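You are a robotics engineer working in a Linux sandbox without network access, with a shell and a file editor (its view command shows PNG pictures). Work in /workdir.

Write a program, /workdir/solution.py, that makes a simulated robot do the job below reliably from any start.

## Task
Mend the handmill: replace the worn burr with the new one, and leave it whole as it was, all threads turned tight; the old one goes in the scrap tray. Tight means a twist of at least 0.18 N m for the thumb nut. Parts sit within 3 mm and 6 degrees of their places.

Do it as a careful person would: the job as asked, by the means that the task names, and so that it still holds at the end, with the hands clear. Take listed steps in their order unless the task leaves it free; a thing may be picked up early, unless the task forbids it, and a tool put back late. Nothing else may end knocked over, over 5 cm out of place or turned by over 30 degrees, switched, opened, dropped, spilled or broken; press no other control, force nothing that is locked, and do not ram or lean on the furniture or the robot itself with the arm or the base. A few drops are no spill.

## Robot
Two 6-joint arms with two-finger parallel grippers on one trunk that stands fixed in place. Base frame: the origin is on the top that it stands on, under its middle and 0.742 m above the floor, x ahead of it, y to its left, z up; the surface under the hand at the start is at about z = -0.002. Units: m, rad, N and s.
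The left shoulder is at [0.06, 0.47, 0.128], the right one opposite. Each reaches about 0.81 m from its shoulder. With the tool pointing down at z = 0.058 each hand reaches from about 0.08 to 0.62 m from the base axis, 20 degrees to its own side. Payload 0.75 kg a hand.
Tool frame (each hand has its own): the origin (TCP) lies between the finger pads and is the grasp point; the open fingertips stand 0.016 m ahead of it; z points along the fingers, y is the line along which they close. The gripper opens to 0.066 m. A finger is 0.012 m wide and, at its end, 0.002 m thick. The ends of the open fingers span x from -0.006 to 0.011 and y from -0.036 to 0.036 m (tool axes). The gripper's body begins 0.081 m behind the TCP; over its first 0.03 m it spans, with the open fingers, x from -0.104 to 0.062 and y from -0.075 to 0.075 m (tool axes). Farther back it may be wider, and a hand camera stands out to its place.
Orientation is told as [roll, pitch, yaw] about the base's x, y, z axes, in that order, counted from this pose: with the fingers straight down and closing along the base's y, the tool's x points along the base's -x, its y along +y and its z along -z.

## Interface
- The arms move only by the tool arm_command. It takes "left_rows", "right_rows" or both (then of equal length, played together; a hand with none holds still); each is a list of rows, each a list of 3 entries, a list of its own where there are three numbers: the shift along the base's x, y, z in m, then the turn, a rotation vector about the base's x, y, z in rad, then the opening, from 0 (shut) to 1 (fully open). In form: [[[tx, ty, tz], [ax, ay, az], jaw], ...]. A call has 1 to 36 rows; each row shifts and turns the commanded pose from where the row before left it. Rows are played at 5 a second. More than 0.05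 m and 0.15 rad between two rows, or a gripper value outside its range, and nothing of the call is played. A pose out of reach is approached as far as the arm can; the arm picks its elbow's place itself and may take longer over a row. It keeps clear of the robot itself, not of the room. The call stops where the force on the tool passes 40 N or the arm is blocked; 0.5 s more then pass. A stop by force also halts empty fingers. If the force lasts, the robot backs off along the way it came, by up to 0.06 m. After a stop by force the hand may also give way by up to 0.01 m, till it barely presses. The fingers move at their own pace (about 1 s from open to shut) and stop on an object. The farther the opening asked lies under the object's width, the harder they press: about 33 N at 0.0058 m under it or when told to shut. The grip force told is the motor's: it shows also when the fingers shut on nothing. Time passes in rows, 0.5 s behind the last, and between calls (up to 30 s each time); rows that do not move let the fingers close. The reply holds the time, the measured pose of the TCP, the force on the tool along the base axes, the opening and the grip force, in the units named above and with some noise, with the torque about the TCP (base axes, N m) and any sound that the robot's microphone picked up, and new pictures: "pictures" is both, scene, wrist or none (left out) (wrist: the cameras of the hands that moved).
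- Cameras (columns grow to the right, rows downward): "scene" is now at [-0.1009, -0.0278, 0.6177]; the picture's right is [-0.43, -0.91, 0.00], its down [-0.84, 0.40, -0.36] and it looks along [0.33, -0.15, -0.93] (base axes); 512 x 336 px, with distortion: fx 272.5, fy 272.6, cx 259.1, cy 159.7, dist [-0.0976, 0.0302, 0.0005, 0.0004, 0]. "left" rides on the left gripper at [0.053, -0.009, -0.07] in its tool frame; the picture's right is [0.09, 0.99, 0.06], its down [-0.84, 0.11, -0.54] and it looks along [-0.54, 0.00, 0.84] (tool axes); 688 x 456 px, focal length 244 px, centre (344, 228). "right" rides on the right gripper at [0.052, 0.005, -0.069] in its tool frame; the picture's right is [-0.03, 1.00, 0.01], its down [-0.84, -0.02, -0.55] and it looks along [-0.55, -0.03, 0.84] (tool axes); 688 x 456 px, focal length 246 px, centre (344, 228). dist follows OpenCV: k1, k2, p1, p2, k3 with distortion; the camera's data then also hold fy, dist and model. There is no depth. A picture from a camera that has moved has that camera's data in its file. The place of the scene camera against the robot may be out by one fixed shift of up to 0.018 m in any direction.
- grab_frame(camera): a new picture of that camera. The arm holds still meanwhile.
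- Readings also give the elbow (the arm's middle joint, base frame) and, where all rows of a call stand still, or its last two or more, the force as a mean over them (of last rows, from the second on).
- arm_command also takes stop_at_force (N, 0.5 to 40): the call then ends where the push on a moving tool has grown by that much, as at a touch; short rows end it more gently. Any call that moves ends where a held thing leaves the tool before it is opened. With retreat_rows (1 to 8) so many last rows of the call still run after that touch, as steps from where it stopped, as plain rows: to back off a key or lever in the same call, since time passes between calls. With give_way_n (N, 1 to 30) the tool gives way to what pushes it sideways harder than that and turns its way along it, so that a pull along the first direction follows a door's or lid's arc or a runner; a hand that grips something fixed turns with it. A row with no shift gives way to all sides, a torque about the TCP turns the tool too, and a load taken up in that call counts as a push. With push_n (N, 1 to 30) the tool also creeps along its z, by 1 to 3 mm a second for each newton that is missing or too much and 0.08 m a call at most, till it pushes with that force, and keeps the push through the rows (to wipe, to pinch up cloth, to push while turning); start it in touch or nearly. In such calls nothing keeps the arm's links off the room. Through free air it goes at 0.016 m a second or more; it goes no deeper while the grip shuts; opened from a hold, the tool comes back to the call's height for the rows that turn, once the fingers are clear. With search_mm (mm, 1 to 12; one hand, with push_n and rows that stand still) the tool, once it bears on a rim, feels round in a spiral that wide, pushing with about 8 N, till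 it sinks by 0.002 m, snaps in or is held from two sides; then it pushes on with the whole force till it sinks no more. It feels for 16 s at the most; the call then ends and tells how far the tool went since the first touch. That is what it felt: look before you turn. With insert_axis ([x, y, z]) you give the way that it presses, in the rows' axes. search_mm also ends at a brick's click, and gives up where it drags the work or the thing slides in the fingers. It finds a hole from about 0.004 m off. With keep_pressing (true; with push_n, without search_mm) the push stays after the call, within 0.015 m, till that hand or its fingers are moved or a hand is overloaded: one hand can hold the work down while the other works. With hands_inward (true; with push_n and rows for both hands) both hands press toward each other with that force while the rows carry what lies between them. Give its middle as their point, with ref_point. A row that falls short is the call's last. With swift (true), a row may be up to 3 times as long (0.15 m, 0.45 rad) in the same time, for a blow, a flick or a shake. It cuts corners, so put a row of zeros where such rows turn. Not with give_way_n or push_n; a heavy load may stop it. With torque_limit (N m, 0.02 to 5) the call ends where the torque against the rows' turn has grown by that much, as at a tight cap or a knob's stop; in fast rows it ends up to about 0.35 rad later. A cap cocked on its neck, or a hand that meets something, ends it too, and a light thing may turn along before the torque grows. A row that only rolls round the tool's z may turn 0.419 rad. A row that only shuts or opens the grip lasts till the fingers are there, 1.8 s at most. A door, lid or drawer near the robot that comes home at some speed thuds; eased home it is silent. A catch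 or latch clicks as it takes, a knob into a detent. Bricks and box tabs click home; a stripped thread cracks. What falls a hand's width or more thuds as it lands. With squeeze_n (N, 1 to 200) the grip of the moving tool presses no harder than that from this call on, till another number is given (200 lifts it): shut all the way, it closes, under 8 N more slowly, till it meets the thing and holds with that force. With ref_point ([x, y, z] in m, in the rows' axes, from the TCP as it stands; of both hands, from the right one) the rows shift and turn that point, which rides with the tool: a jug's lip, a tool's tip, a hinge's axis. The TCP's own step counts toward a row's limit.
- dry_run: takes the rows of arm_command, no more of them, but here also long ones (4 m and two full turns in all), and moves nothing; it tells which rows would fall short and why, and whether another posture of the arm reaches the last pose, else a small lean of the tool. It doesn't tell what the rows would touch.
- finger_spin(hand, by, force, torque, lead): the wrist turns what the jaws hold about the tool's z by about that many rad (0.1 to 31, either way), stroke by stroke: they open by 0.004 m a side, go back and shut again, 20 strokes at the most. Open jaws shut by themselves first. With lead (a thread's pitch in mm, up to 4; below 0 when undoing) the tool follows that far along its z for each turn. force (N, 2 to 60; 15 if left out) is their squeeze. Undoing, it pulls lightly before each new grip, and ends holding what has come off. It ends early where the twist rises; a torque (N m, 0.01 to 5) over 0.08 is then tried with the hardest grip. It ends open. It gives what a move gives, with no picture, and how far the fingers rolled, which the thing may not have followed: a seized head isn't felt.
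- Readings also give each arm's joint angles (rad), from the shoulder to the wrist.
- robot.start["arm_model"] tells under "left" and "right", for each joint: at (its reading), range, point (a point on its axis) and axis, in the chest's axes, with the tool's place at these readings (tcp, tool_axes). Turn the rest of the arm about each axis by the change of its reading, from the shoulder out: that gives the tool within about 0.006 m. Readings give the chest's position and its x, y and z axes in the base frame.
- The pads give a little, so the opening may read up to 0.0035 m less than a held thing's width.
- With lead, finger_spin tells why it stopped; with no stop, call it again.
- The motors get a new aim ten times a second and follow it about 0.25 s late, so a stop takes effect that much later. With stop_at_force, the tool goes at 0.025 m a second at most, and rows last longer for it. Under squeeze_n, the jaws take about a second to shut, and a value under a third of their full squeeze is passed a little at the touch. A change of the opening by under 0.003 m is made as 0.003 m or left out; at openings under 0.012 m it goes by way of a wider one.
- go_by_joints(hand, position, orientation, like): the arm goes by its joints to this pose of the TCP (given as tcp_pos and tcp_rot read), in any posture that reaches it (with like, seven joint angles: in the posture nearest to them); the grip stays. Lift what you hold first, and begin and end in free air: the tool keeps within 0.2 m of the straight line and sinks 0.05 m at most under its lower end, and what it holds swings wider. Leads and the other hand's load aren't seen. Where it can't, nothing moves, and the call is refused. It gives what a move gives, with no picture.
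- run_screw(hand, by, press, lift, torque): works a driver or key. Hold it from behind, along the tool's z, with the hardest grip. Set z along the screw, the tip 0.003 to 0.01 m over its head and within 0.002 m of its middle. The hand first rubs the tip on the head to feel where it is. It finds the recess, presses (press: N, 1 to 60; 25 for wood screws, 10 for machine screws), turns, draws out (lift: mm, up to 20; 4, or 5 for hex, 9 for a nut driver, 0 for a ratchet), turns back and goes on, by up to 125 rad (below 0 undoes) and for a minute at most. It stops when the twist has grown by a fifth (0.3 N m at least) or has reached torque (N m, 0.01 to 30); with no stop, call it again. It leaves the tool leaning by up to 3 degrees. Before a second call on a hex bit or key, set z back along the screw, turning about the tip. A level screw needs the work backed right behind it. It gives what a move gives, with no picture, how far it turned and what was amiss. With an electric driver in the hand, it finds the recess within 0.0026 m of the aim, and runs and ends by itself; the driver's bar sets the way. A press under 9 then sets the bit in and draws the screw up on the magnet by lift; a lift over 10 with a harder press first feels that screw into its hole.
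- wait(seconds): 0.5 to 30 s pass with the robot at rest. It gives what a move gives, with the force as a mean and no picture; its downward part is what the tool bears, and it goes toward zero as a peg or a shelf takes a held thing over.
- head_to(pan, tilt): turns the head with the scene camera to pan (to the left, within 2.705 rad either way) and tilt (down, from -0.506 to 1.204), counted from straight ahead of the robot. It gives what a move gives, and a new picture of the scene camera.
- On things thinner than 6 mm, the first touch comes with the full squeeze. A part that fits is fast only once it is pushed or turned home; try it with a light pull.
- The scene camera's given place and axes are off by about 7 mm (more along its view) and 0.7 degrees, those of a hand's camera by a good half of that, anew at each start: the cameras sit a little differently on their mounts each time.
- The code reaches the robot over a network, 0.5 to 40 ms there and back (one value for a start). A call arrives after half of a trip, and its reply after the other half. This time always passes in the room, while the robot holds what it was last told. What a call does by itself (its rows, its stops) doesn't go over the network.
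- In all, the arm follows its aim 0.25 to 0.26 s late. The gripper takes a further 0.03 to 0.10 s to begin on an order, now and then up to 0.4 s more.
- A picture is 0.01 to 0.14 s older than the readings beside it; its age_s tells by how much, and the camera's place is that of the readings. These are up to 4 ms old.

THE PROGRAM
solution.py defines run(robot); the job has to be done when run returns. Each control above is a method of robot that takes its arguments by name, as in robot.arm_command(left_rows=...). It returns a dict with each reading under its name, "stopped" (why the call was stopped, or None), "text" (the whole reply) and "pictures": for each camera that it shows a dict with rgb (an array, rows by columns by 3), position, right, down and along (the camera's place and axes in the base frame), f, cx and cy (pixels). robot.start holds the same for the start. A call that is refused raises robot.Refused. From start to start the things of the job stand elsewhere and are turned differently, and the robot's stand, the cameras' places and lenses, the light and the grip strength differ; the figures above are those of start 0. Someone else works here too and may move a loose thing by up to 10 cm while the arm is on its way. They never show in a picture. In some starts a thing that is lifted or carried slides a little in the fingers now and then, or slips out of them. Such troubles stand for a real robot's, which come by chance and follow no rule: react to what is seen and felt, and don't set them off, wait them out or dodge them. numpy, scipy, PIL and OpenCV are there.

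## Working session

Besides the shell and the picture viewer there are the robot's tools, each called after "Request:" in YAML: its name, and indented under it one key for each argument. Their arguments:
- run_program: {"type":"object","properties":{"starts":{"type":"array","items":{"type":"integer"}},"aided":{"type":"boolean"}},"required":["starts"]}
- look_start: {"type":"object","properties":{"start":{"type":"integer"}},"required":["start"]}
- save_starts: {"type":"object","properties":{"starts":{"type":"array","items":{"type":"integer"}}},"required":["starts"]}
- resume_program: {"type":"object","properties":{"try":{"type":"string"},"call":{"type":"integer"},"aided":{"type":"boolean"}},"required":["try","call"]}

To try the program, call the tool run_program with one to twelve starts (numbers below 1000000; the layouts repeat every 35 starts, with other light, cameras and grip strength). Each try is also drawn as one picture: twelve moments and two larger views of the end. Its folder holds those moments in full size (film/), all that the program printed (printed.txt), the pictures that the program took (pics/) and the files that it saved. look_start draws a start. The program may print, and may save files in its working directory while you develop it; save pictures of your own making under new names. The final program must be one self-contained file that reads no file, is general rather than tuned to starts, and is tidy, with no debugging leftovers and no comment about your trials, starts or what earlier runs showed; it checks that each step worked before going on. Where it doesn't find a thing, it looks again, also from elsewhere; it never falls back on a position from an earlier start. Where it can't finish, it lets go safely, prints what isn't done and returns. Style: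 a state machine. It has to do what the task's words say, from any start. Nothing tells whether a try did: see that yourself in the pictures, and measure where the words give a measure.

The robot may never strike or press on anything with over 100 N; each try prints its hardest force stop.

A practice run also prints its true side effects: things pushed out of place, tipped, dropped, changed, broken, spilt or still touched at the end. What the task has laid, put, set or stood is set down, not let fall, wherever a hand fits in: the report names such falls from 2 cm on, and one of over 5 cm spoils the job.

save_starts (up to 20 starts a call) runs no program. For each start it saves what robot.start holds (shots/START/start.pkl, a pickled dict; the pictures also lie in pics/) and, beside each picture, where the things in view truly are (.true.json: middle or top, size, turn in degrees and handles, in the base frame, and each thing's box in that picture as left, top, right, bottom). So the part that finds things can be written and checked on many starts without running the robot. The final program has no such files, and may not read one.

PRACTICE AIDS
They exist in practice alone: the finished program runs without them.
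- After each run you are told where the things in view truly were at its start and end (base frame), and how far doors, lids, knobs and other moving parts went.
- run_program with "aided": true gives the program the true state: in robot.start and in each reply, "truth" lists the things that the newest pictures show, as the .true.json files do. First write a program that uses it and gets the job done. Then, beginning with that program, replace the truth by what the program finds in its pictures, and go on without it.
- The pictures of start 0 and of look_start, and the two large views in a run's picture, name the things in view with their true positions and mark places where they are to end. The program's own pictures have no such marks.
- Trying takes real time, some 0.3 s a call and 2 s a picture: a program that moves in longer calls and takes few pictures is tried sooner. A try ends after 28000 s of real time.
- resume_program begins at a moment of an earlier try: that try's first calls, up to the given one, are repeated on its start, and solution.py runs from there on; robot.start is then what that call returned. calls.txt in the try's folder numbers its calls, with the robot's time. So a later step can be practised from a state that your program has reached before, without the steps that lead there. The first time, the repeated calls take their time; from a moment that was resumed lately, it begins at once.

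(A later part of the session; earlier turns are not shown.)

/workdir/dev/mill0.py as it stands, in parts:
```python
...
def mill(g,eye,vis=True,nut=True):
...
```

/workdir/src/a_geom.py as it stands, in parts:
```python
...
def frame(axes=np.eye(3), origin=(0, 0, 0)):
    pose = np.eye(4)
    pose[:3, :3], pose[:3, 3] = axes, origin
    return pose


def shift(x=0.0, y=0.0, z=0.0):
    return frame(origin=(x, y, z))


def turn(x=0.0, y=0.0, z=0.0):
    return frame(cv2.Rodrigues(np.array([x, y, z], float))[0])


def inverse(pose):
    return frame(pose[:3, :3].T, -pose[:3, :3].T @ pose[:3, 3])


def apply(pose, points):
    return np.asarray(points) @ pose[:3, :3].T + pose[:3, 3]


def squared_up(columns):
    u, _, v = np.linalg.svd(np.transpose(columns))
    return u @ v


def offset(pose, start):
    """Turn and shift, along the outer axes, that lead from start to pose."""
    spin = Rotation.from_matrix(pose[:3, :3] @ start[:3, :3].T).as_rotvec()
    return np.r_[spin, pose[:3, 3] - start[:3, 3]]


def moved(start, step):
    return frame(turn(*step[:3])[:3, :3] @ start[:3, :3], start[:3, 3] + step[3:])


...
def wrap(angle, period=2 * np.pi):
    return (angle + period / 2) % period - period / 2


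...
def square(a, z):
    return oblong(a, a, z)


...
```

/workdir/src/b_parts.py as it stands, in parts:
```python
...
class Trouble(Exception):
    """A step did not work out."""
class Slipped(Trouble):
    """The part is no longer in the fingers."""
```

```bash
cd /workdir && cat > src/d_arm.py <<'EOF'
# ---------------------------------------------------------------------------- the arms

Column = namedtuple("Column", "x y radius top")
TRUNK = [Column(0, 0, 0.058, 0.07), Column(0, 0, 0.026, 0.7)]
HAND_BALLS = np.array([  # x, y, z in the tool's frame, and radius
    [0.004, 0.033, 0.004, 0.006], [0.004, -0.033, 0.004, 0.006],
    [0.002, 0.045, -0.03, 0.016], [0.002, -0.045, -0.03, 0.016],
    [0.0, 0.055, -0.09, 0.025], [0.0, -0.055, -0.09, 0.025],
    [0.058, 0.0, -0.085, 0.028], [-0.078, 0.0, -0.118, 0.028],
    [0.0, 0.0, -0.14, 0.045], [0.0, 0.0, -0.2, 0.045]])


def clearance(tool, columns):
    """Smallest distance between the hand and upright columns."""
    balls = apply(tool, HAND_BALLS[:, :3])[:, None]
    x, y, radius, top = np.array(columns).T
    aside, above = np.hypot(balls[..., 0] - x, balls[..., 1] - y) - radius, balls[..., 2] - top
    distance = np.where(np.minimum(aside, above) > 0, np.hypot(aside, above), np.maximum(aside, above))
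    return (distance - HAND_BALLS[:, 3:]).min()


class Chain:
    """The six joints of an arm."""

    JOINTS = [0, 1, 3, 4, 5, 6]

    def __init__(self, start, side):
        model = start["arm_model"][side]
        chest = frame(squared_up(start["chest axes"]), start["chest position"])
        self.at, self.limits, points, axes = (np.array(model[key], float)[self.JOINTS]
                                              for key in ("at", "range", "point", "axis"))
        self.points = apply(chest, points)
        self.axes = axes / norm(axes, axis=1, keepdims=True) @ chest[:3, :3].T
        self.tool = chest @ frame(squared_up(model["tool_axes"]), model["tcp"])
        self.limits += [0.07, -0.07]
        self.limits[2, 0], self.limits[3], self.limits[4, 0] = 0.45, (-1.5, 1.5), 0.35

    def forward(self, q):
        """The tool's pose, and how it turns and shifts with each joint."""
        pose, axes, points = np.eye(4), [], []
        for axis, point, angle in zip(self.axes, self.points, q - self.at):
            axes.append(pose[:3, :3] @ axis)
            points.append(apply(pose, point))
            swing = cv2.Rodrigues(axis * angle)[0]
            pose = pose @ frame(swing, point - swing @ point)
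        pose = pose @ self.tool
        return pose, np.hstack([axes, np.cross(axes, pose[:3, 3] - points)]).T

    def bearing(self, point):
        return np.arctan2(point[1] - self.points[0, 1], point[0] - self.points[0, 0])

    def solve(self, pose, near=None):
        """Joint angles that give the pose, whatever their limits, or None."""
        if near is None:
            bearing = self.bearing(apply(pose, [0, 0, -0.2]))
            near = [-bearing, 0.2, 1.6, 0, 1.2, wrap(np.arctan2(-pose[0, 1], pose[1, 1]) - bearing)]
        q = np.array(near, float)
        for _ in range(25):
            reached, slopes = self.forward(q)
            miss = offset(pose, reached)
            if norm(miss) < 2e-5:
                return q
            step = np.linalg.solve(slopes.T @ slopes + 1e-6 * np.eye(6), slopes.T @ miss)
            q += step / max(1, 2 * abs(step).max())
        return None

    def allows(self, q):
        return q is not None and bool(np.all((q > self.limits[:, 0]) & (q < self.limits[:, 1])))

    def error_modes(self, q):
        """Ways in which the tool may lie off its reading: stand, joint zeros and sag."""
        pose, slopes = self.forward(q)
        lever = pose[:3, 3] - self.points[1]
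        return np.hstack([0.005 * np.hstack([np.eye(3), np.cross(np.eye(3), lever)]).T,
                          0.003 * np.eye(6)[:, 3:], 0.03 * slopes, 0.03 * slopes[:, 1:5] * slopes[5, 1:5]])


Stance = namedtuple("Stance", "side load q modes")
Sighting = namedtuple("Sighting", "stance error noise lever")


class Calibration:
    """The mill's pose and size and the errors of the arms' readings, learnt together from
    every sighting of the mill by Gaussian process regression."""

    MILL_SPREAD = np.array([0.03, 0.03, 0.01, 0.15, 0.05])
    LOCAL_SPREAD = np.array([0.003] * 3 + [0.0007] * 3)

    def __init__(self):
        self.start_at(np.eye(4))

    def start_at(self, mill):
        self.mill, self.unit = mill, MM
        self.sightings, self.weights, self.change = [], [], np.zeros(5)

    def likeness(self, a, b):
        if a.side != b.side:
            return np.zeros((6, 6))
        near = np.exp(-2 * norm(a.q - b.q) ** 2) * (1 if a.load == b.load else 0.3)
        return a.modes @ b.modes.T + np.diag(near * self.LOCAL_SPREAD ** 2)

    def error(self, stance):
        return sum((self.likeness(stance, seen.stance) @ weight
                    for seen, weight in zip(self.sightings, self.weights)), np.zeros(6))

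    def add(self, stance, reading, tool, eye, weight):
        """Takes in that the tool, read at one pose, was seen at another against the mill."""
        lever = np.c_[np.eye(6)[:, 3:], np.r_[0, 0, 1, np.cross([0, 0, 1], (tool - self.mill)[:3, 3])],
                      np.r_[0, 0, 0, eye - self.mill[:3, 3]]]
        noise = np.linalg.inv(weight / 2 + np.eye(6)) + np.diag([0.001 ** 2] * 3 + [0.0002 ** 2] * 3)
        self.sightings = self.sightings[:10] + self.sightings[10:][-50:]
        self.sightings.append(Sighting(stance, offset(tool, reading) - lever @ self.change, noise, lever))
        levers = np.vstack([seen.lever for seen in self.sightings]) * self.MILL_SPREAD
        joint = np.block([[self.likeness(a.stance, b.stance) + (a is b) * a.noise
                           for b in self.sightings] for a in self.sightings]) + levers @ levers.T
        weights = np.linalg.solve(joint, np.concatenate([seen.error for seen in self.sightings]))
        change = -self.MILL_SPREAD * (levers.T @ weights)
        x, y, z, yaw, growth = change - self.change
        self.mill, self.unit = moved(self.mill, np.array([0, 0, yaw, x, y, z])), self.unit * (1 + growth)
        self.weights, self.change = weights.reshape(-1, 6), change


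class Arm:
    """One arm. Its joints are soft and stick, so each is aimed a little beyond its goal: by the
    friction's play in the way it has to go, and by a bias that is learnt from where it ends."""

    FULL_GAP = 0.066
    PLAY = np.array([0.004, 0.009, 0.004, 0.0015, 0.0015, 0.002])

    def __init__(self, link, side, calibration):
        self.link, self.side, self.calibration = link, side, calibration
        self.chain = Chain(link.robot.start, side)
        self.aim = self.reading()
        self.bias = np.array([0, -0.008, -0.01, 0, 0.004, 0])
        self.jaw = 1.0
        self.load = None
        self.camera = None

    def tells(self, what):
        return np.array(self.link.readings[f"{self.side}_{what}"], float)

    def reading(self):
        return frame(Rotation.from_euler("xyz", self.tells("tcp_rot")).as_matrix() @ DOWN,
                     self.tells("tcp_pos"))

    def gap(self):
        return float(self.tells("finger_gap"))

    def twist(self):
        """The torque with which the tool turns what it holds about its z."""
        return -self.tells("moment") @ self.reading()[:3, 2]

    def joints(self):
        told = self.tells("joint angles")[Chain.JOINTS]
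        fine = self.chain.solve(self.reading(), told)
        return told if fine is None else fine

    def stance(self, q):
        return Stance(self.side, self.load, q, self.chain.error_modes(q))

    def pose(self):
        """Where the tool truly is."""
        return moved(self.reading(), self.calibration.error(self.stance(self.joints())))

    def posture(self, pose, near=None):
        """Joint readings at which the tool truly is at the pose, or None."""
        q = self.chain.solve(moved(pose, -self.calibration.error(self.stance(
            self.joints() if near is None else near))), near)
        for _ in range(2):
            if q is not None:
                q = self.chain.solve(moved(pose, -self.calibration.error(self.stance(q))), q)
        return q if self.chain.allows(q) else None

    def send(self, aims, **options):
        """Plays tool poses as rows. True if a stop that was asked for ended them."""
        for first in range(0, len(aims), 36):
            batch = aims[first:first + 36]
            steps = [offset(b, a) for a, b in zip([self.aim] + batch, batch)]
            rows = [[step[3:].tolist(), step[:3].tolist(), float(self.jaw)] for step in steps]
            reply = self.link.call("arm_command", **{f"{self.side}_rows": rows}, **options)
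            why = reply["stopped"] or ("out of reach" if "out of reach" in reply["text"] else None)
            self.aim = self.reading() if why else batch[-1]
            if why and "left the tool" in why:
                raise Slipped("it slipped out of the fingers")
            if why and "asked" not in why:
                raise Trouble(f"the {self.side} arm was held up: {why}")
            if why:
                return True
        return False

    def drive(self, path, learn=True):
        """Leads the joints along a path."""
        ways = np.clip((path[-1] - self.joints()) / 0.0015, -1, 1)
        aims = np.array(path) + self.bias + self.PLAY * ways
        self.send([self.chain.forward(q)[0] for q in aims])
        if learn:
            miss = np.clip(path[-1] - self.joints(), -0.03, 0.03)
            self.bias = np.clip(self.bias + miss * np.clip(abs(miss) / 0.01, 0.3, 0.8), -0.07, 0.07)

    def glide(self, goal, step=0.006, learn=True):
        """Moves the tool in a straight line, by about step m a row."""
        start, q = self.reading(), self.joints()
        last = self.posture(goal, q)
        if last is None:
            raise Trouble(f"the {self.side} arm cannot reach there")
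        whole = offset(self.chain.forward(last)[0], start)
        count = int(max(norm(whole[3:]) / step, norm(whole[:3]) / 0.06)) + 2
        path = [self.chain.solve(moved(start, whole * share), q + share * (last - q))
                for share in np.arange(1, count + 1) / count]
        self.drive([q for q in path if q is not None], learn)

    def settle(self, goal, within=MM, point=(0, 0, 0), tries=8):
        """Glides until a point of the tool is within that much of its goal, sideways."""
        for _ in range(tries):
            self.glide(goal)
            pose = self.pose()
            miss = (apply(goal, point) - apply(pose, point)) * [1, 1, 0.6]
            if norm(miss) < within and norm(offset(goal, pose)[:3]) < 0.015:
                return
EOF
cat > build.sh <<'EOF'
cd /workdir; cat src/*.py > mend.py
EOF
sh build.sh; cat > solution.py <<'EOF'
import sys; sys.path.insert(0,'/workdir/dev'); sys.path.insert(0,'/workdir')
from mend import *
np.set_printoptions(precision=2,suppress=True,linewidth=170)
class Link:
    def __init__(s,robot): s.robot=robot; s.readings=robot.start; s.n=0
    def call(s,name,**kw):
        r=getattr(s.robot,name)(**kw); s.readings=r; s.n+=1; return r
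def run(robot):
    link=Link(robot); A=Arm(link,'left',Calibration()); rng=np.random.default_rng(0)
    P=shift(.16,.05,.27)@turn(z=-1.3)@turn(y=-.5)@frame(DOWN); pt=apply(inverse(P),[.16,.05,.21])
    A.glide(shift(.15,.3,.35)@turn(z=-1.1)@frame(DOWN),.02); A.glide(P,.02); A.settle(P)
    base=Arm.drive
    def dith(amp,n):
        def drive(s,path,learn=True):
            a=np.array(amp)*1e-3
            path=list(path)+[path[-1]]*max(0,n-len(path)); m=len(path)
            base(s,[q+a*(-1)**(m-k)*min(1,(m-1-k)/(n-1)) for k,q in enumerate(path)],learn)
        return drive
    p0=Arm.PLAY.copy()
    for name,d,play in [('plain',base,p0),('dither',dith([8,0,12,6,6,0],7),p0*[0,1,0,0,0,1]),('full',dith([8,30,12,6,6,4],7),p0*0),('wrist',dith([0,0,0,6,6,0],5),p0*[1,1,1,0,0,1])]:
        Arm.drive=d; Arm.PLAY=play; N=[]; E=[]; E0=[]
        for i in range(10):
            G=shift(*rng.normal(0,.002,3))@P
            A.glide(shift(z=.012)@P); n=link.n; A.settle(G,.0007,pt); N.append(link.n-n); E0.append(apply(A.pose(),pt)-apply(G,pt))
            G=shift(z=-.006)@G; A.glide(G,.003,False); E.append(apply(A.pose(),pt)-apply(G,pt))
        print(name,N,np.sqrt(np.mean(np.square(E0),0))*1e3,np.mean(E,0)*1e3,np.std(E,0)*1e3,A.bias*1e3)
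EOF
```

```text
(no output)
```

Request:
run_program:
  starts: [0,5]
  aided: true

```text
start 0: the program ran to its end; ended at 481 s after 297 calls; force stops 0; side effects: none; picture: runs/020_start0/film.png
truly, at the start (base frame, m): new burr middle [0.119, -0.178, 0.005], turned -20.0 degrees; runner with its shaft middle [0.205, 0.031, 0.129], turned -94.0 degrees; brass hopper middle [0.205, 0.031, 0.11], turned -94.0 degrees; crank middle [0.203, -0.01, 0.18], turned -94.0 degrees; thumb nut middle [0.205, 0.031, 0.181], turned -42.0 degrees; scrap tray top [0.039, -0.295, 0.002], turned -98.0 degrees; leaflet middle [0.471, 0.281, 0.127], turned -105.0 degrees; sealed herb jar middle [0.525, -0.231, 0.072], turned -132.0 degrees; sealed herb jar middle [0.537, -0.362, 0.072], turned -65.0 degrees; scrap tray middle [0.039, -0.295, 0.009], turned -98.0 degrees
truly, at the end (base frame, m): new burr middle [0.119, -0.178, 0.005], turned -20.0 degrees; runner with its shaft middle [0.205, 0.031, 0.129], turned -94.0 degrees; brass hopper middle [0.205, 0.031, 0.11], turned -94.0 degrees; crank middle [0.203, -0.01, 0.18], turned -94.0 degrees; thumb nut middle [0.205, 0.031, 0.181], turned -42.0 degrees; scrap tray top [0.039, -0.295, 0.002], turned -98.0 degrees; sealed herb jar middle [0.525, -0.231, 0.072], turned -132.0 degrees; sealed herb jar middle [0.537, -0.362, 0.072], turned -65.0 degrees; leaflet middle [0.471, 0.281, 0.127], turned -105.0 degrees; scrap tray middle [0.039, -0.295, 0.009], turned -98.0 degrees
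plain [8, 8, 2, 2, 8, 3, 2, 6, 8, 3] [0.41 0.55 0.72] [-0.06 -0.4   0.48] [0.52 0.62 1.47] [ -1.21  -3.21 -10.65   3.49   4.85  -2.58]
dither [8, 3, 8, 8, 6, 2, 4, 4, 4, 3] [0.33 0.54 0.42] [ 0.49 -0.31  1.03] [0.51 0.23 0.64] [ -7.39  -0.25 -14.62   7.09   5.43  -8.82]
full [8, 4, 8, 3, 4, 2, 7, 6, 7, 8] [0.45 0.35 0.62] [ 0.31 -1.04  1.21] [0.72 0.99 0.87] [  1.8    1.37 -14.72   3.3    1.2    2.04]
wrist [6, 3, 7, 7, 8, 2, 6, 2, 4, 8] [0.27 0.14 0.63] [ 0.01 -0.1   0.81] [0.5  0.62 1.05] [ 8.38 -3.44 -2.54 -9.63 -6.73  9.63]

start 5: the program ran to its end; ended at 477 s after 290 calls; force stops 0; side effects: none; picture: runs/020_start5/film.png
truly, at the start (base frame, m): new burr middle [0.148, -0.167, 0.005], turned 56.0 degrees; runner with its shaft middle [0.2, 0.046, 0.127], turned -94.0 degrees; brass hopper middle [0.2, 0.046, 0.108], turned -94.0 degrees; crank middle [0.197, 0.007, 0.179], turned -94.0 degrees; thumb nut middle [0.2, 0.046, 0.176], turned -94.0 degrees; scrap tray top [0.076, -0.285, 0.003], turned -89.0 degrees; sealed herb jar middle [0.527, -0.231, 0.07], turned -117.0 degrees; leaflet middle [0.469, 0.243, 0.14], turned -77.0 degrees; sealed herb jar middle [0.51, -0.351, 0.07], turned -49.0 degrees; scrap tray middle [0.076, -0.285, 0.01], turned -89.0 degrees; sealed herb jar middle [0.508, -0.472, 0.07], turned -106.0 degrees
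truly, at the end (base frame, m): new burr middle [0.148, -0.167, 0.005], turned 56.0 degrees; runner with its shaft middle [0.2, 0.046, 0.127], turned -94.0 degrees; brass hopper middle [0.2, 0.046, 0.108], turned -94.0 degrees; crank middle [0.197, 0.007, 0.179], turned -94.0 degrees; thumb nut middle [0.2, 0.046, 0.176], turned -94.0 degrees; scrap tray top [0.076, -0.285, 0.003], turned -89.0 degrees; sealed herb jar middle [0.527, -0.231, 0.07], turned -117.0 degrees; sealed herb jar middle [0.51, -0.351, 0.07], turned -49.0 degrees; leaflet middle [0.469, 0.243, 0.14], turned -77.0 degrees; scrap tray middle [0.076, -0.285, 0.01], turned -89.0 degrees; sealed herb jar middle [0.508, -0.472, 0.07], turned -106.0 degrees
plain [2, 2, 7, 8, 6, 8, 2, 5, 4, 5] [0.21 0.4  0.62] [-0.11 -0.78  1.02] [0.75 0.71 1.59] [-3.93 -3.4  -8.51  0.93  4.29 -5.19]
dither [8, 5, 8, 8, 3, 8, 8, 4, 3, 8] [0.57 0.59 0.9 ] [ 0.03 -0.38  1.31] [0.83 0.75 1.14] [ -7.39  -2.51 -11.01   4.8    0.8  -10.76]
full [6, 8, 6, 6, 4, 3, 2, 8, 3, 4] [0.38 0.47 0.57] [ 0.03 -0.66  1.04] [0.8  0.68 1.3 ] [-2.97  1.33 -5.75  1.38 -3.15 -4.05]
wrist [8, 4, 3, 5, 1, 2, 7, 5, 5, 2] [0.34 0.37 0.3 ] [-0.14 -0.27  1.26] [0.57 0.77 1.07] [  2.04  -2.21   1.89  -5.61 -12.44   2.54]
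```

```bash
cd /workdir && ls && cat build.sh && cat src/a_geom.py
```

```text
__pycache__
build.sh
crop.py
dev
mend.py
pics
pr.py
runs
shots
solution.py
src
start0
truth_all.txt
v.py
cd /workdir; cat src/*.py > mend.py
"""Mends the handmill: takes it apart, swaps the worn burr for the new one and rebuilds it.

Things are found by fitting their outlines to the pictures. The mill is screwed down, so it
also serves as the reference against which the arms' readings are corrected.
"""
from collections import namedtuple
from dataclasses import dataclass
from functools import cached_property
from itertools import product

import cv2
import numpy as np
from scipy.spatial.transform import Rotation

MM = 0.001
DOWN = np.diag([-1.0, 1.0, -1.0])
norm = np.linalg.norm


# ---------------------------------------------------------------------------- poses

def frame(axes=np.eye(3), origin=(0, 0, 0)):
    pose = np.eye(4)
    pose[:3, :3], pose[:3, 3] = axes, origin
    return pose


def shift(x=0.0, y=0.0, z=0.0):
    return frame(origin=(x, y, z))


def turn(x=0.0, y=0.0, z=0.0):
    return frame(cv2.Rodrigues(np.array([x, y, z], float))[0])


def inverse(pose):
    return frame(pose[:3, :3].T, -pose[:3, :3].T @ pose[:3, 3])


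def apply(pose, points):
    return np.asarray(points) @ pose[:3, :3].T + pose[:3, 3]


def squared_up(columns):
    u, _, v = np.linalg.svd(np.transpose(columns))
    return u @ v


def offset(pose, start):
    """Turn and shift, along the outer axes, that lead from start to pose."""
    spin = Rotation.from_matrix(pose[:3, :3] @ start[:3, :3].T).as_rotvec()
    return np.r_[spin, pose[:3, 3] - start[:3, 3]]


def moved(start, step):
    return frame(turn(*step[:3])[:3, :3] @ start[:3, :3], start[:3, 3] + step[3:])


def heading(pose):
    return np.arctan2(pose[1, 0], pose[0, 0])


def lean(pose):
    return np.arccos(np.clip(pose[2, 2], -1, 1))


def wrap(angle, period=2 * np.pi):
    return (angle + period / 2) % period - period / 2


def span(half, step):
    count = int(half / step + 1e-6)
    return np.arange(-count, count + 1) * step


# ---------------------------------------------------------------------------- shapes
# Each piece gives the edges that an eye would see on it, as rows of point and tangent, and
# tells which points it hides from that eye. Pieces are measured in mm.

def line(a, b, count=None):
    a, b = np.asarray(a, float), np.asarray(b, float)
    length = norm(b - a)
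    count = count or int(length ** 0.7) + 1
    share = (np.arange(count)[:, None] + 0.8) / (count + 0.6)
    return np.hstack([a + share * (b - a), np.tile((b - a) / length, (count, 1))])


def ring(radius, z):
    count = int(9 * radius ** 0.5)
    angle = (np.arange(count) + 0.5) * 2 * np.pi / count
    cos, sin = np.cos(angle), np.sin(angle)
    return np.c_[radius * cos, radius * sin, 0 * cos + z, -sin, cos, 0 * cos]


class Turned:
    """A surface of revolution through (radius, z) corners; faint corners show no edge."""

    def __init__(self, *corners, faint=()):
        self.corners, self.faint = corners, faint

    def edges(self, eye):
        found = [ring(r, z) for i, (r, z) in enumerate(self.corners) if r and i not in self.faint]
        for (r0, z0), (r1, z1) in zip(self.corners, self.corners[1:]):
            if z1 - z0 < 3.5:
                continue
            cosine = (r0 + (r1 - r0) * (eye[2] - z0) / (z1 - z0)) / (norm(eye[:2]) + 1e-9)
            for side in (1, -1) if abs(cosine) < 0.9 else ():
                angle = np.arctan2(eye[1], eye[0]) + side * np.arccos(cosine)
                out = np.array([np.cos(angle), np.sin(angle)])
                found.append(line([*r0 * out, z0], [*r1 * out, z1]))
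        return found

    def hides(self, points, eye):
        reach = norm(eye - points, axis=1)
        (x, y, z), (dx, dy, dz) = points.T, (eye - points).T / reach
        hidden = np.zeros(len(points), bool)
        for (r0, z0), (r1, z1) in zip(self.corners, self.corners[1:]):
            if z0 == z1:
                t = (z0 - z) / dz
                r = np.hypot(x + t * dx, y + t * dy)
                hidden |= (t > 1.5) & (t < reach) & ((r - r0) * (r - r1) < 0)
                continue
            slope = (r1 - r0) / (z1 - z0)
            r = r0 + slope * (z - z0)
            a, b = dx * dx + dy * dy - (slope * dz) ** 2, x * dx + y * dy - r * slope * dz
            root = np.sqrt(b * b - a * (x * x + y * y - r * r))
            for t in ((root - b) / a, (-root - b) / a):
                hidden |= (t > 1.5) & (t < reach) & ((z + t * dz - z0) * (z + t * dz - z1) < 0)
        return hidden


class Block:
    """A solid between two rectangles, each given as (x from, x to, y from, y to, z)."""

    SKIN = 0.2

    def __init__(self, low, high):
        self.low, self.high = np.array(low, float), np.array(high, float)

    def corners(self):
        return [[(level[i], level[j], level[4]) for i, j in ((0, 2), (1, 2), (1, 3), (0, 3))]
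                for level in (self.low, self.high)]

    def edges(self, eye):
        low, high = self.corners()
        return [line(high[i], other) for i in range(4) for other in (high[i - 1], low[i])]

    def outside(self, points):
        x, y, z = np.atleast_2d(points).T
        share = (z[:, None] - self.low[4]) / (self.high[4] - self.low[4])
        x0, x1, y0, y1, _ = (self.low + share * (self.high - self.low)).T
        return np.c_[x0 - x, x - x1, y0 - y, y - y1, self.low[4] - z, z - self.high[4]] + self.SKIN

    def hides(self, points, eye):
        here, there = self.outside(points), self.outside(eye)
        crossing = here / (here - there)
        enters = np.where(there < here, crossing, 0).max(1)
        leaves = np.where(there < here, 1, crossing).min(1)
        return np.maximum(enters, 0) < np.minimum(leaves, 1)


class Board(Block):
    """A level board with rounded edges, of which only the outline shows."""

    SKIN = 0.8

    def edges(self, eye, rounding=1.7):
        found = []
        for out, (up, z) in product(((1, 0, 0), (0, 1, 0), (-1, 0, 0), (0, -1, 0)),
                                    ((1, self.high[4]), (-1, self.low[4]))):
            out, half = np.array(out, float), np.array([self.high[1], self.high[3], 0])
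            along = np.array([-out[1], out[0], 0])
            middle = out * (half - rounding) + [0, 0, z - up * rounding]
            sight = eye - middle
            if (sight @ out > 0) != (up * sight[2] > 0):
                normal = abs(sight[2]) * out + [0, 0, up * abs(sight @ out)]
                middle += rounding * normal / norm(normal)
                found.append(line(middle - along * half, middle + along * half))
        return found


class Hole(Block):
    """The mouth of a square hole."""

    def edges(self, eye):
        return super().edges(eye)[::2]

    def hides(self, points, eye):
        return np.zeros(len(points), bool)


def oblong(a, b, z):
    return -a, a, -b, b, z


def square(a, z):
    return oblong(a, a, z)


class Body:
    """Pieces, each at its own (x, y, z), that move together; unit turns their mm into m."""

    def __init__(self, pieces, unit=MM):
        self.pieces, self.unit = pieces, unit

    def edges(self, eye):
        rows = np.vstack([edge + np.r_[at, 0, 0, 0] for piece, at in self.pieces
                          for edge in piece.edges(eye / self.unit - at)])
        return rows[:, :3] * self.unit, rows[:, 3:]

    def hides(self, points, eye):
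        with np.errstate(all="ignore"):
            return np.any([piece.hides(points / self.unit - at, eye / self.unit - at)
                           for piece, at in self.pieces], axis=0)


def placed(*pieces, x=0.0, z=0.0):
    return [(piece, np.array([x, 0.0, z])) for piece in pieces]


def fingers(gap):
    """Both fingers in the tool frame, a little oversize, for what they hide."""
    pieces = []
    for side in (1, -1):
        def level(x0, x1, inner, outer, z):
            return (x0, x1, *sorted([side * (gap / MM / 2 + inner), side * (gap / MM / 2 + outer)]), z)
        tip, middle = level(-1.8, 9.7, -0.8, 3, 16.5), level(-17, 18, 3, 21, -25)
        pieces += [Block(middle, tip), Block(level(-32, 30, 7, 45, -66), middle)]
    return Body(placed(*pieces))


class FingerEdges:
    """The three sharp edges of each fingertip, which place a hand's camera on its tool."""

    def __init__(self, gap):
        self.half = gap / MM / 2

    def edges(self, eye):
        found = []
        for side in (1, -1):
            def at(x, out, z):
                return x, side * (self.half + out), z
            found += [line(at(-1.4, 0.1, 14.4), at(-18.9, 4.92, -34.6), 30),
                      line(at(-0.3, 0, 15.4), at(8.0, 0, 15.3), 8),
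                      line(at(8.9, 2.43, 14.3), at(16.9, 19.28, -24.7), 30)]
        return found

    def hides(self, points, eye):
        return np.zeros(len(points), bool)
```

```bash
cd /workdir && cat src/b_parts.py src/c_view.py
```

```text
# ---------------------------------------------------------------------------- the mill

SPINDLE_TOP = 183.0
MILL_BASE = placed(
    Board(oblong(75.1, 68.2, 0), oblong(75.1, 68.2, 8.3)),
    Block(square(53.6, 8.3), square(53.6, 62.0)),
    Board(square(58.8, 61.2), square(58.8, 63.6)),
    Turned((46.5, 63.6), (46.5, 67.2), (44.5, 69.5), (30.1, 69.5), (30.1, 73.3), (27, 76.5), (0, 76.5),
           faint=(2, 5)),
    Block(square(7.3, 76.5), square(7.3, 81.3)),
    Block(square(7.3, 81.3), square(6.1, 85.0)),
    Turned((3.8, 85.0), (3.8, 182.0), (2.8, SPINDLE_TOP), (0, SPINDLE_TOP), faint=(0, 1)))
BURR = placed(
    Turned((0, 0), (27.1, 0), (27.1, 12.4), (9, 12.4), faint=(3,)),
    Hole(square(8.1, 0), square(8.1, 12.4)))
RUNNER = placed(
    Turned((0, 0), (27.2, 0), (27.2, 8.0), (11.7, 13.0), (11.7, 72.5), (0, 72.5)),
    Block(square(6.8, 72.5), square(6.8, 82.2)),
    Block(square(6.8, 82.2), square(5.4, 84.1)),
    Turned((4.6, 84.1)))
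HOPPER = placed(
    Turned((34.9, 0), (34.9, 34.6), (22.8, 44.3), (22.8, 52.9), (45.4, 69.7), (45.4, 84.2),
           (42.4, 84.2), (42.4, 71.8), (19.2, 54.1), (0, 44.0)))
CRANK = (placed(Turned((0, 0), (14.5, 0), (14.5, 12.5), (8, 12.5), (8, 0), faint=(3, 4)),
                Hole(square(7.1, 0), square(7.1, 12.5)))
         + placed(Board(oblong(41, 6.7, 0), oblong(41, 6.7, 4.7)), x=50.5)
         + placed(Turned((5.7, 4.7), (5.7, 11.2), (10.5, 16.8), (11.9, 32.2), (10.8, 41.1), (0, 44.5),
                         faint=(1, 3)), x=82.9))
NUT = placed(Turned((10, 0), (10, 5.4), (14.4, 5.4), (14.4, 15.5), (4.3, 15.5), (0, 15.5), faint=(0, 1)))

ON_MILL, IN_HAND, ON_TABLE = "on the mill", "in a hand", "on the table"


@dataclass(eq=False)
class Part:
    """A loose part of the mill. Lengths are in the mm of its pieces."""
    name: str
    pieces: list
    side: str                 # the hand that works on it
    seat: float               # height of its foot on the mill
    gates: tuple              # heights of its foot where it has to slip over something
    radius: float
    height: float
    ways: int                 # how many ways round it fits
    tips: tuple               # where the middle of the fingertips goes to grip it
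    tilt: float               # how far the fingers then point forward, rad
    width: float              # what lies between the pads
    middle: float = 0.0       # along its x, from its axis to the middle of its footprint
    place: str = ON_MILL
    pose: np.ndarray = None   # in the room, or in the tool's frame while it is in a hand

    @property
    def round(self):
        return self.ways > 4


def make_parts():
    burr = dict(pieces=BURR, side="right", seat=76.5, gates=(SPINDLE_TOP, 85), radius=27, height=12.4,
                ways=4, tips=(3.5, 0, 5.8), tilt=0.68, width=54.2)
    return (Part("thumb nut", NUT, "left", seat=174.1, gates=(SPINDLE_TOP,), radius=15, height=15.5,
                 ways=12, tips=(-1.5, 0, 2.5), tilt=0.0, width=28.8),
            Part("crank", CRANK, "left", seat=161.7, gates=(SPINDLE_TOP, 173), radius=55, height=44.5,
                 ways=1, tips=(27, 0, -1), tilt=0.2, width=13.4, middle=40),
            Part("hopper", HOPPER, "left", seat=69.5, gates=(SPINDLE_TOP, 100), radius=46, height=84.2,
                 ways=12, tips=(0, 44, 74), tilt=0.35, width=3.0),
            Part("runner", RUNNER, "left", seat=88.9, gates=(SPINDLE_TOP,), radius=27, height=84.1,
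                 ways=4, tips=(4, 0, 44), tilt=0.5, width=23.0),
            Part("worn burr", **burr),
            Part("new burr", place=ON_TABLE, **burr))


class Trouble(Exception):
    """A step did not work out."""


class Slipped(Trouble):
    """The part is no longer in the fingers."""


# ---------------------------------------------------------------------------- seeing

Fit = namedtuple("Fit", "pose quality weight")
NO_FIT = Fit(None, 0.0, None)


def camera_pose(picture):
    axes = squared_up([picture["right"], picture["down"], picture["along"]])
    return frame(axes, picture["position"])


def variations(pose, pivot, *choices):
    """The pose moved by every combination of turns and shifts along the pivot's axes."""
    steps = np.array(list(product(*[np.atleast_1d(choice) for choice in choices])), float)
    moves = np.tile(np.eye(4), (len(steps), 1, 1))
    moves[:, :3, :3], moves[:, :3, 3] = Rotation.from_rotvec(steps[:, :3]).as_matrix(), steps[:, 3:]
    return pivot @ moves @ inverse(pivot) @ pose


class View:
    """A picture, the place of its camera, and the (body, pose) pairs that block its sight."""

    DIRECTIONS = 16

    def __init__(self, picture, pose, blockers=()):
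        self.picture, self.pose, self.blockers = picture, pose, list(blockers)
        self.rgb = np.asarray(picture["rgb"], np.float32)
        self.size = np.array(self.rgb.shape[1::-1])

    @cached_property
    def slopes(self):
        """Products of the colour gradients, in units of what stands out from the grain."""
        smooth = cv2.GaussianBlur(self.rgb, (0, 0), 0.9)
        gx, gy = cv2.Sobel(smooth, -1, 1, 0) / 8, cv2.Sobel(smooth, -1, 0, 1) / 8
        light = (cv2.GaussianBlur(smooth.mean(2), (0, 0), 4) + 30) / 130
        slopes = np.dstack([(gx * gx).sum(2), (gx * gy).sum(2), (gy * gy).sum(2)])
        slopes /= light[..., None] ** 2
        grain = np.percentile(slopes[..., 0] + slopes[..., 2], 35)
        return slopes / np.float32(1.5 + 3 * grain)

    @staticmethod
    def across(slopes, nx, ny):
        """How strong an edge is whose normal is (nx, ny)."""
        xx, xy, yy = np.moveaxis(slopes, -1, 0)
        return np.sqrt(np.maximum(5 * (xx * nx * nx + 2 * xy * nx * ny + yy * ny * ny) - 4 * (xx + yy), 0))

    @cached_property
    def edge_maps(self):
        maps = []
        for angle in np.arange(self.DIRECTIONS, dtype=np.float32) * np.pi / self.DIRECTIONS:
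            strength = self.across(self.slopes, -np.sin(angle), np.cos(angle)) ** 2
            maps.append(np.pad(cv2.GaussianBlur(strength / (strength + 3), (0, 0), 1.0), 1))
        return np.array(maps)

    def project(self, points):
        local = apply(inverse(self.pose), points)
        depth = np.maximum(local[..., 2], 1e-3)
        x, y = np.clip(local[..., 0] / depth, -9, 9), np.clip(local[..., 1] / depth, -9, 9)
        lens = self.picture
        if lens.get("dist") is not None:
            k1, k2, p1, p2, k3 = lens["dist"]
            rr = x * x + y * y
            gain = 1 + rr * (k1 + rr * (k2 + rr * k3))
            gain = np.where(rr < 3, gain, 1)
            x, y = (x * gain + 2 * p1 * x * y + p2 * (rr + 2 * x * x),
                    y * gain + 2 * p2 * x * y + p1 * (rr + 2 * y * y))
        return np.stack([x * lens["f"] + lens["cx"] - 0.5,
                         y * (lens.get("fy") or lens["f"]) + lens["cy"] - 0.5], -1)

    def shows(self, points):
        pixels = self.project(points)
        seen = np.all((pixels > 3) & (pixels < self.size - 4), axis=1)
        for body, pose in self.blockers:
            back = inverse(pose)
            seen &= ~body.hides(apply(back, points), apply(back, self.pose[:3, 3]))
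        return seen

    def colours(self, points):
        u, v = np.moveaxis(np.clip(np.rint(self.project(points)), 0, self.size - 1).astype(int), -1, 0)
        return self.rgb[v, u]

    def outline(self, body, pose):
        eye = apply(inverse(pose), self.pose[:3, 3])
        points, tangents = body.edges(eye)
        seen = np.flatnonzero(~body.hides(points, eye) & self.shows(apply(pose, points)))
        cells = self.project(apply(pose, points[seen])) // 2.5 @ [1, 1000]
        seen = seen[np.sort(np.unique(cells, return_index=True)[1])]
        return points[seen], tangents[seen]

    def scores(self, body, pose, poses, most=160):
        """How well the picture bears out the body at each of many poses near one pose."""
        points, tangents = self.outline(body, pose)
        if len(points) < 15:
            return np.zeros(len(poses))
        some = np.linspace(0, len(points) - 1, min(most, len(points))).astype(int)
        ends = np.array([points[some], points[some] + MM * tangents[some]])[:, None]
        scores = []
        for batch in np.array_split(poses, len(poses) // 1000 + 1):
            pixels, ahead = self.project(ends @ batch[:, :3, :3].transpose(0, 2, 1) + batch[:, None, :3, 3])
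            dx, dy = np.moveaxis(ahead - pixels, -1, 0)
            direction = np.rint(np.arctan2(dy, dx) * self.DIRECTIONS / np.pi).astype(int) % self.DIRECTIONS
            u, v = np.moveaxis(np.clip(pixels + 1.5, 0, self.size + 1).astype(int), -1, 0)
            scores.append(self.edge_maps[direction, v, u].sum(1) / (len(some) + 10))
        return np.concatenate(scores)

    def match(self, pixels, normals, radius):
        """Distance along each normal to the likeliest edge, and the trust in that edge."""
        steps = span(radius + 1, 0.5)
        places = (pixels[:, None] + steps[:, None] * normals[:, None]).astype(np.float32)
        strength = self.across(cv2.remap(self.slopes, places, None, cv2.INTER_CUBIC),
                               normals[:, :1], normals[:, 1:])
        before, at, after = strength[:, :-2], strength[:, 1:-1], strength[:, 2:]
        trust = ((at >= before) & (at > after) & (at > 1)) * at / (at + 3)
        best = np.arange(len(at)), np.argmax(trust * np.exp(-(steps[1:-1] / radius) ** 2), axis=1)
        bend = np.minimum(before[best] - 2 * at[best] + after[best], -1e-6)
        return steps[1:-1][best[1]] + np.clip((before[best] - after[best]) / bend, -1, 1) / 4, trust[best]

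    def refine(self, body, pose, expected, pivot, spread, radii=(5, 4, 3, 2, 2, 1.5)):
        """Pulls the body's outline onto the picture's edges. It is taken to lie near the expected
        pose: within spread, three turns and three shifts along the pivot's axes."""
        prior = 0.5 / np.square(spread)
        for radius in radii:
            points, tangents = self.outline(body, pose)
            if len(points) < 15:
                return NO_FIT
            places = apply(pose, points)
            pixels = self.project(places)
            normals = (self.project(apply(pose, points + 1e-5 * tangents)) - pixels) @ [[0, 1], [-1, 0]]
            normals /= norm(normals, axis=1, keepdims=True) + 1e-12
            distance, trust = self.match(pixels, normals, radius)
            motions = [np.cross(axis, places - pivot[:3, 3]) for axis in pivot[:3, :3].T] + list(pivot[:3, :3].T)
            slope = np.array([((self.project(places + 1e-5 * motion) - pixels) * normals).sum(1) / 1e-5
                              for motion in motions])
            astray = offset(inverse(pivot) @ pose @ inverse(expected) @ pivot, np.eye(4))
            left = distance
            for _ in range(5):
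                weighted = slope * trust / (1 + (left / (0.5 * radius)) ** 2) ** 2
                weight = weighted @ slope.T
                step = np.linalg.solve(weight + np.diag(prior), weighted @ distance - prior * astray)
                left = distance - step @ slope
            pose = pivot @ moved(np.eye(4), step) @ inverse(pivot) @ pose
        borne_out = np.minimum(2 * trust, 1) * (abs(left) < 1)
        return Fit(pose, borne_out.sum() / (len(points) + 10), weight)

    def fit(self, body, expected, pivot, spread, *choices, tries=4):
        """Searches the given turns and shifts about the expected pose, and refines the best."""
        poses = variations(expected, pivot, *choices)
        scores = self.scores(body, expected, poses)
        fits = [self.refine(body, pose, expected, pivot, spread)
                for pose in [expected, *poses[np.argsort(-scores)[:tries * tries:tries]]]]
        return max(fits, key=lambda fit: fit.quality)
```

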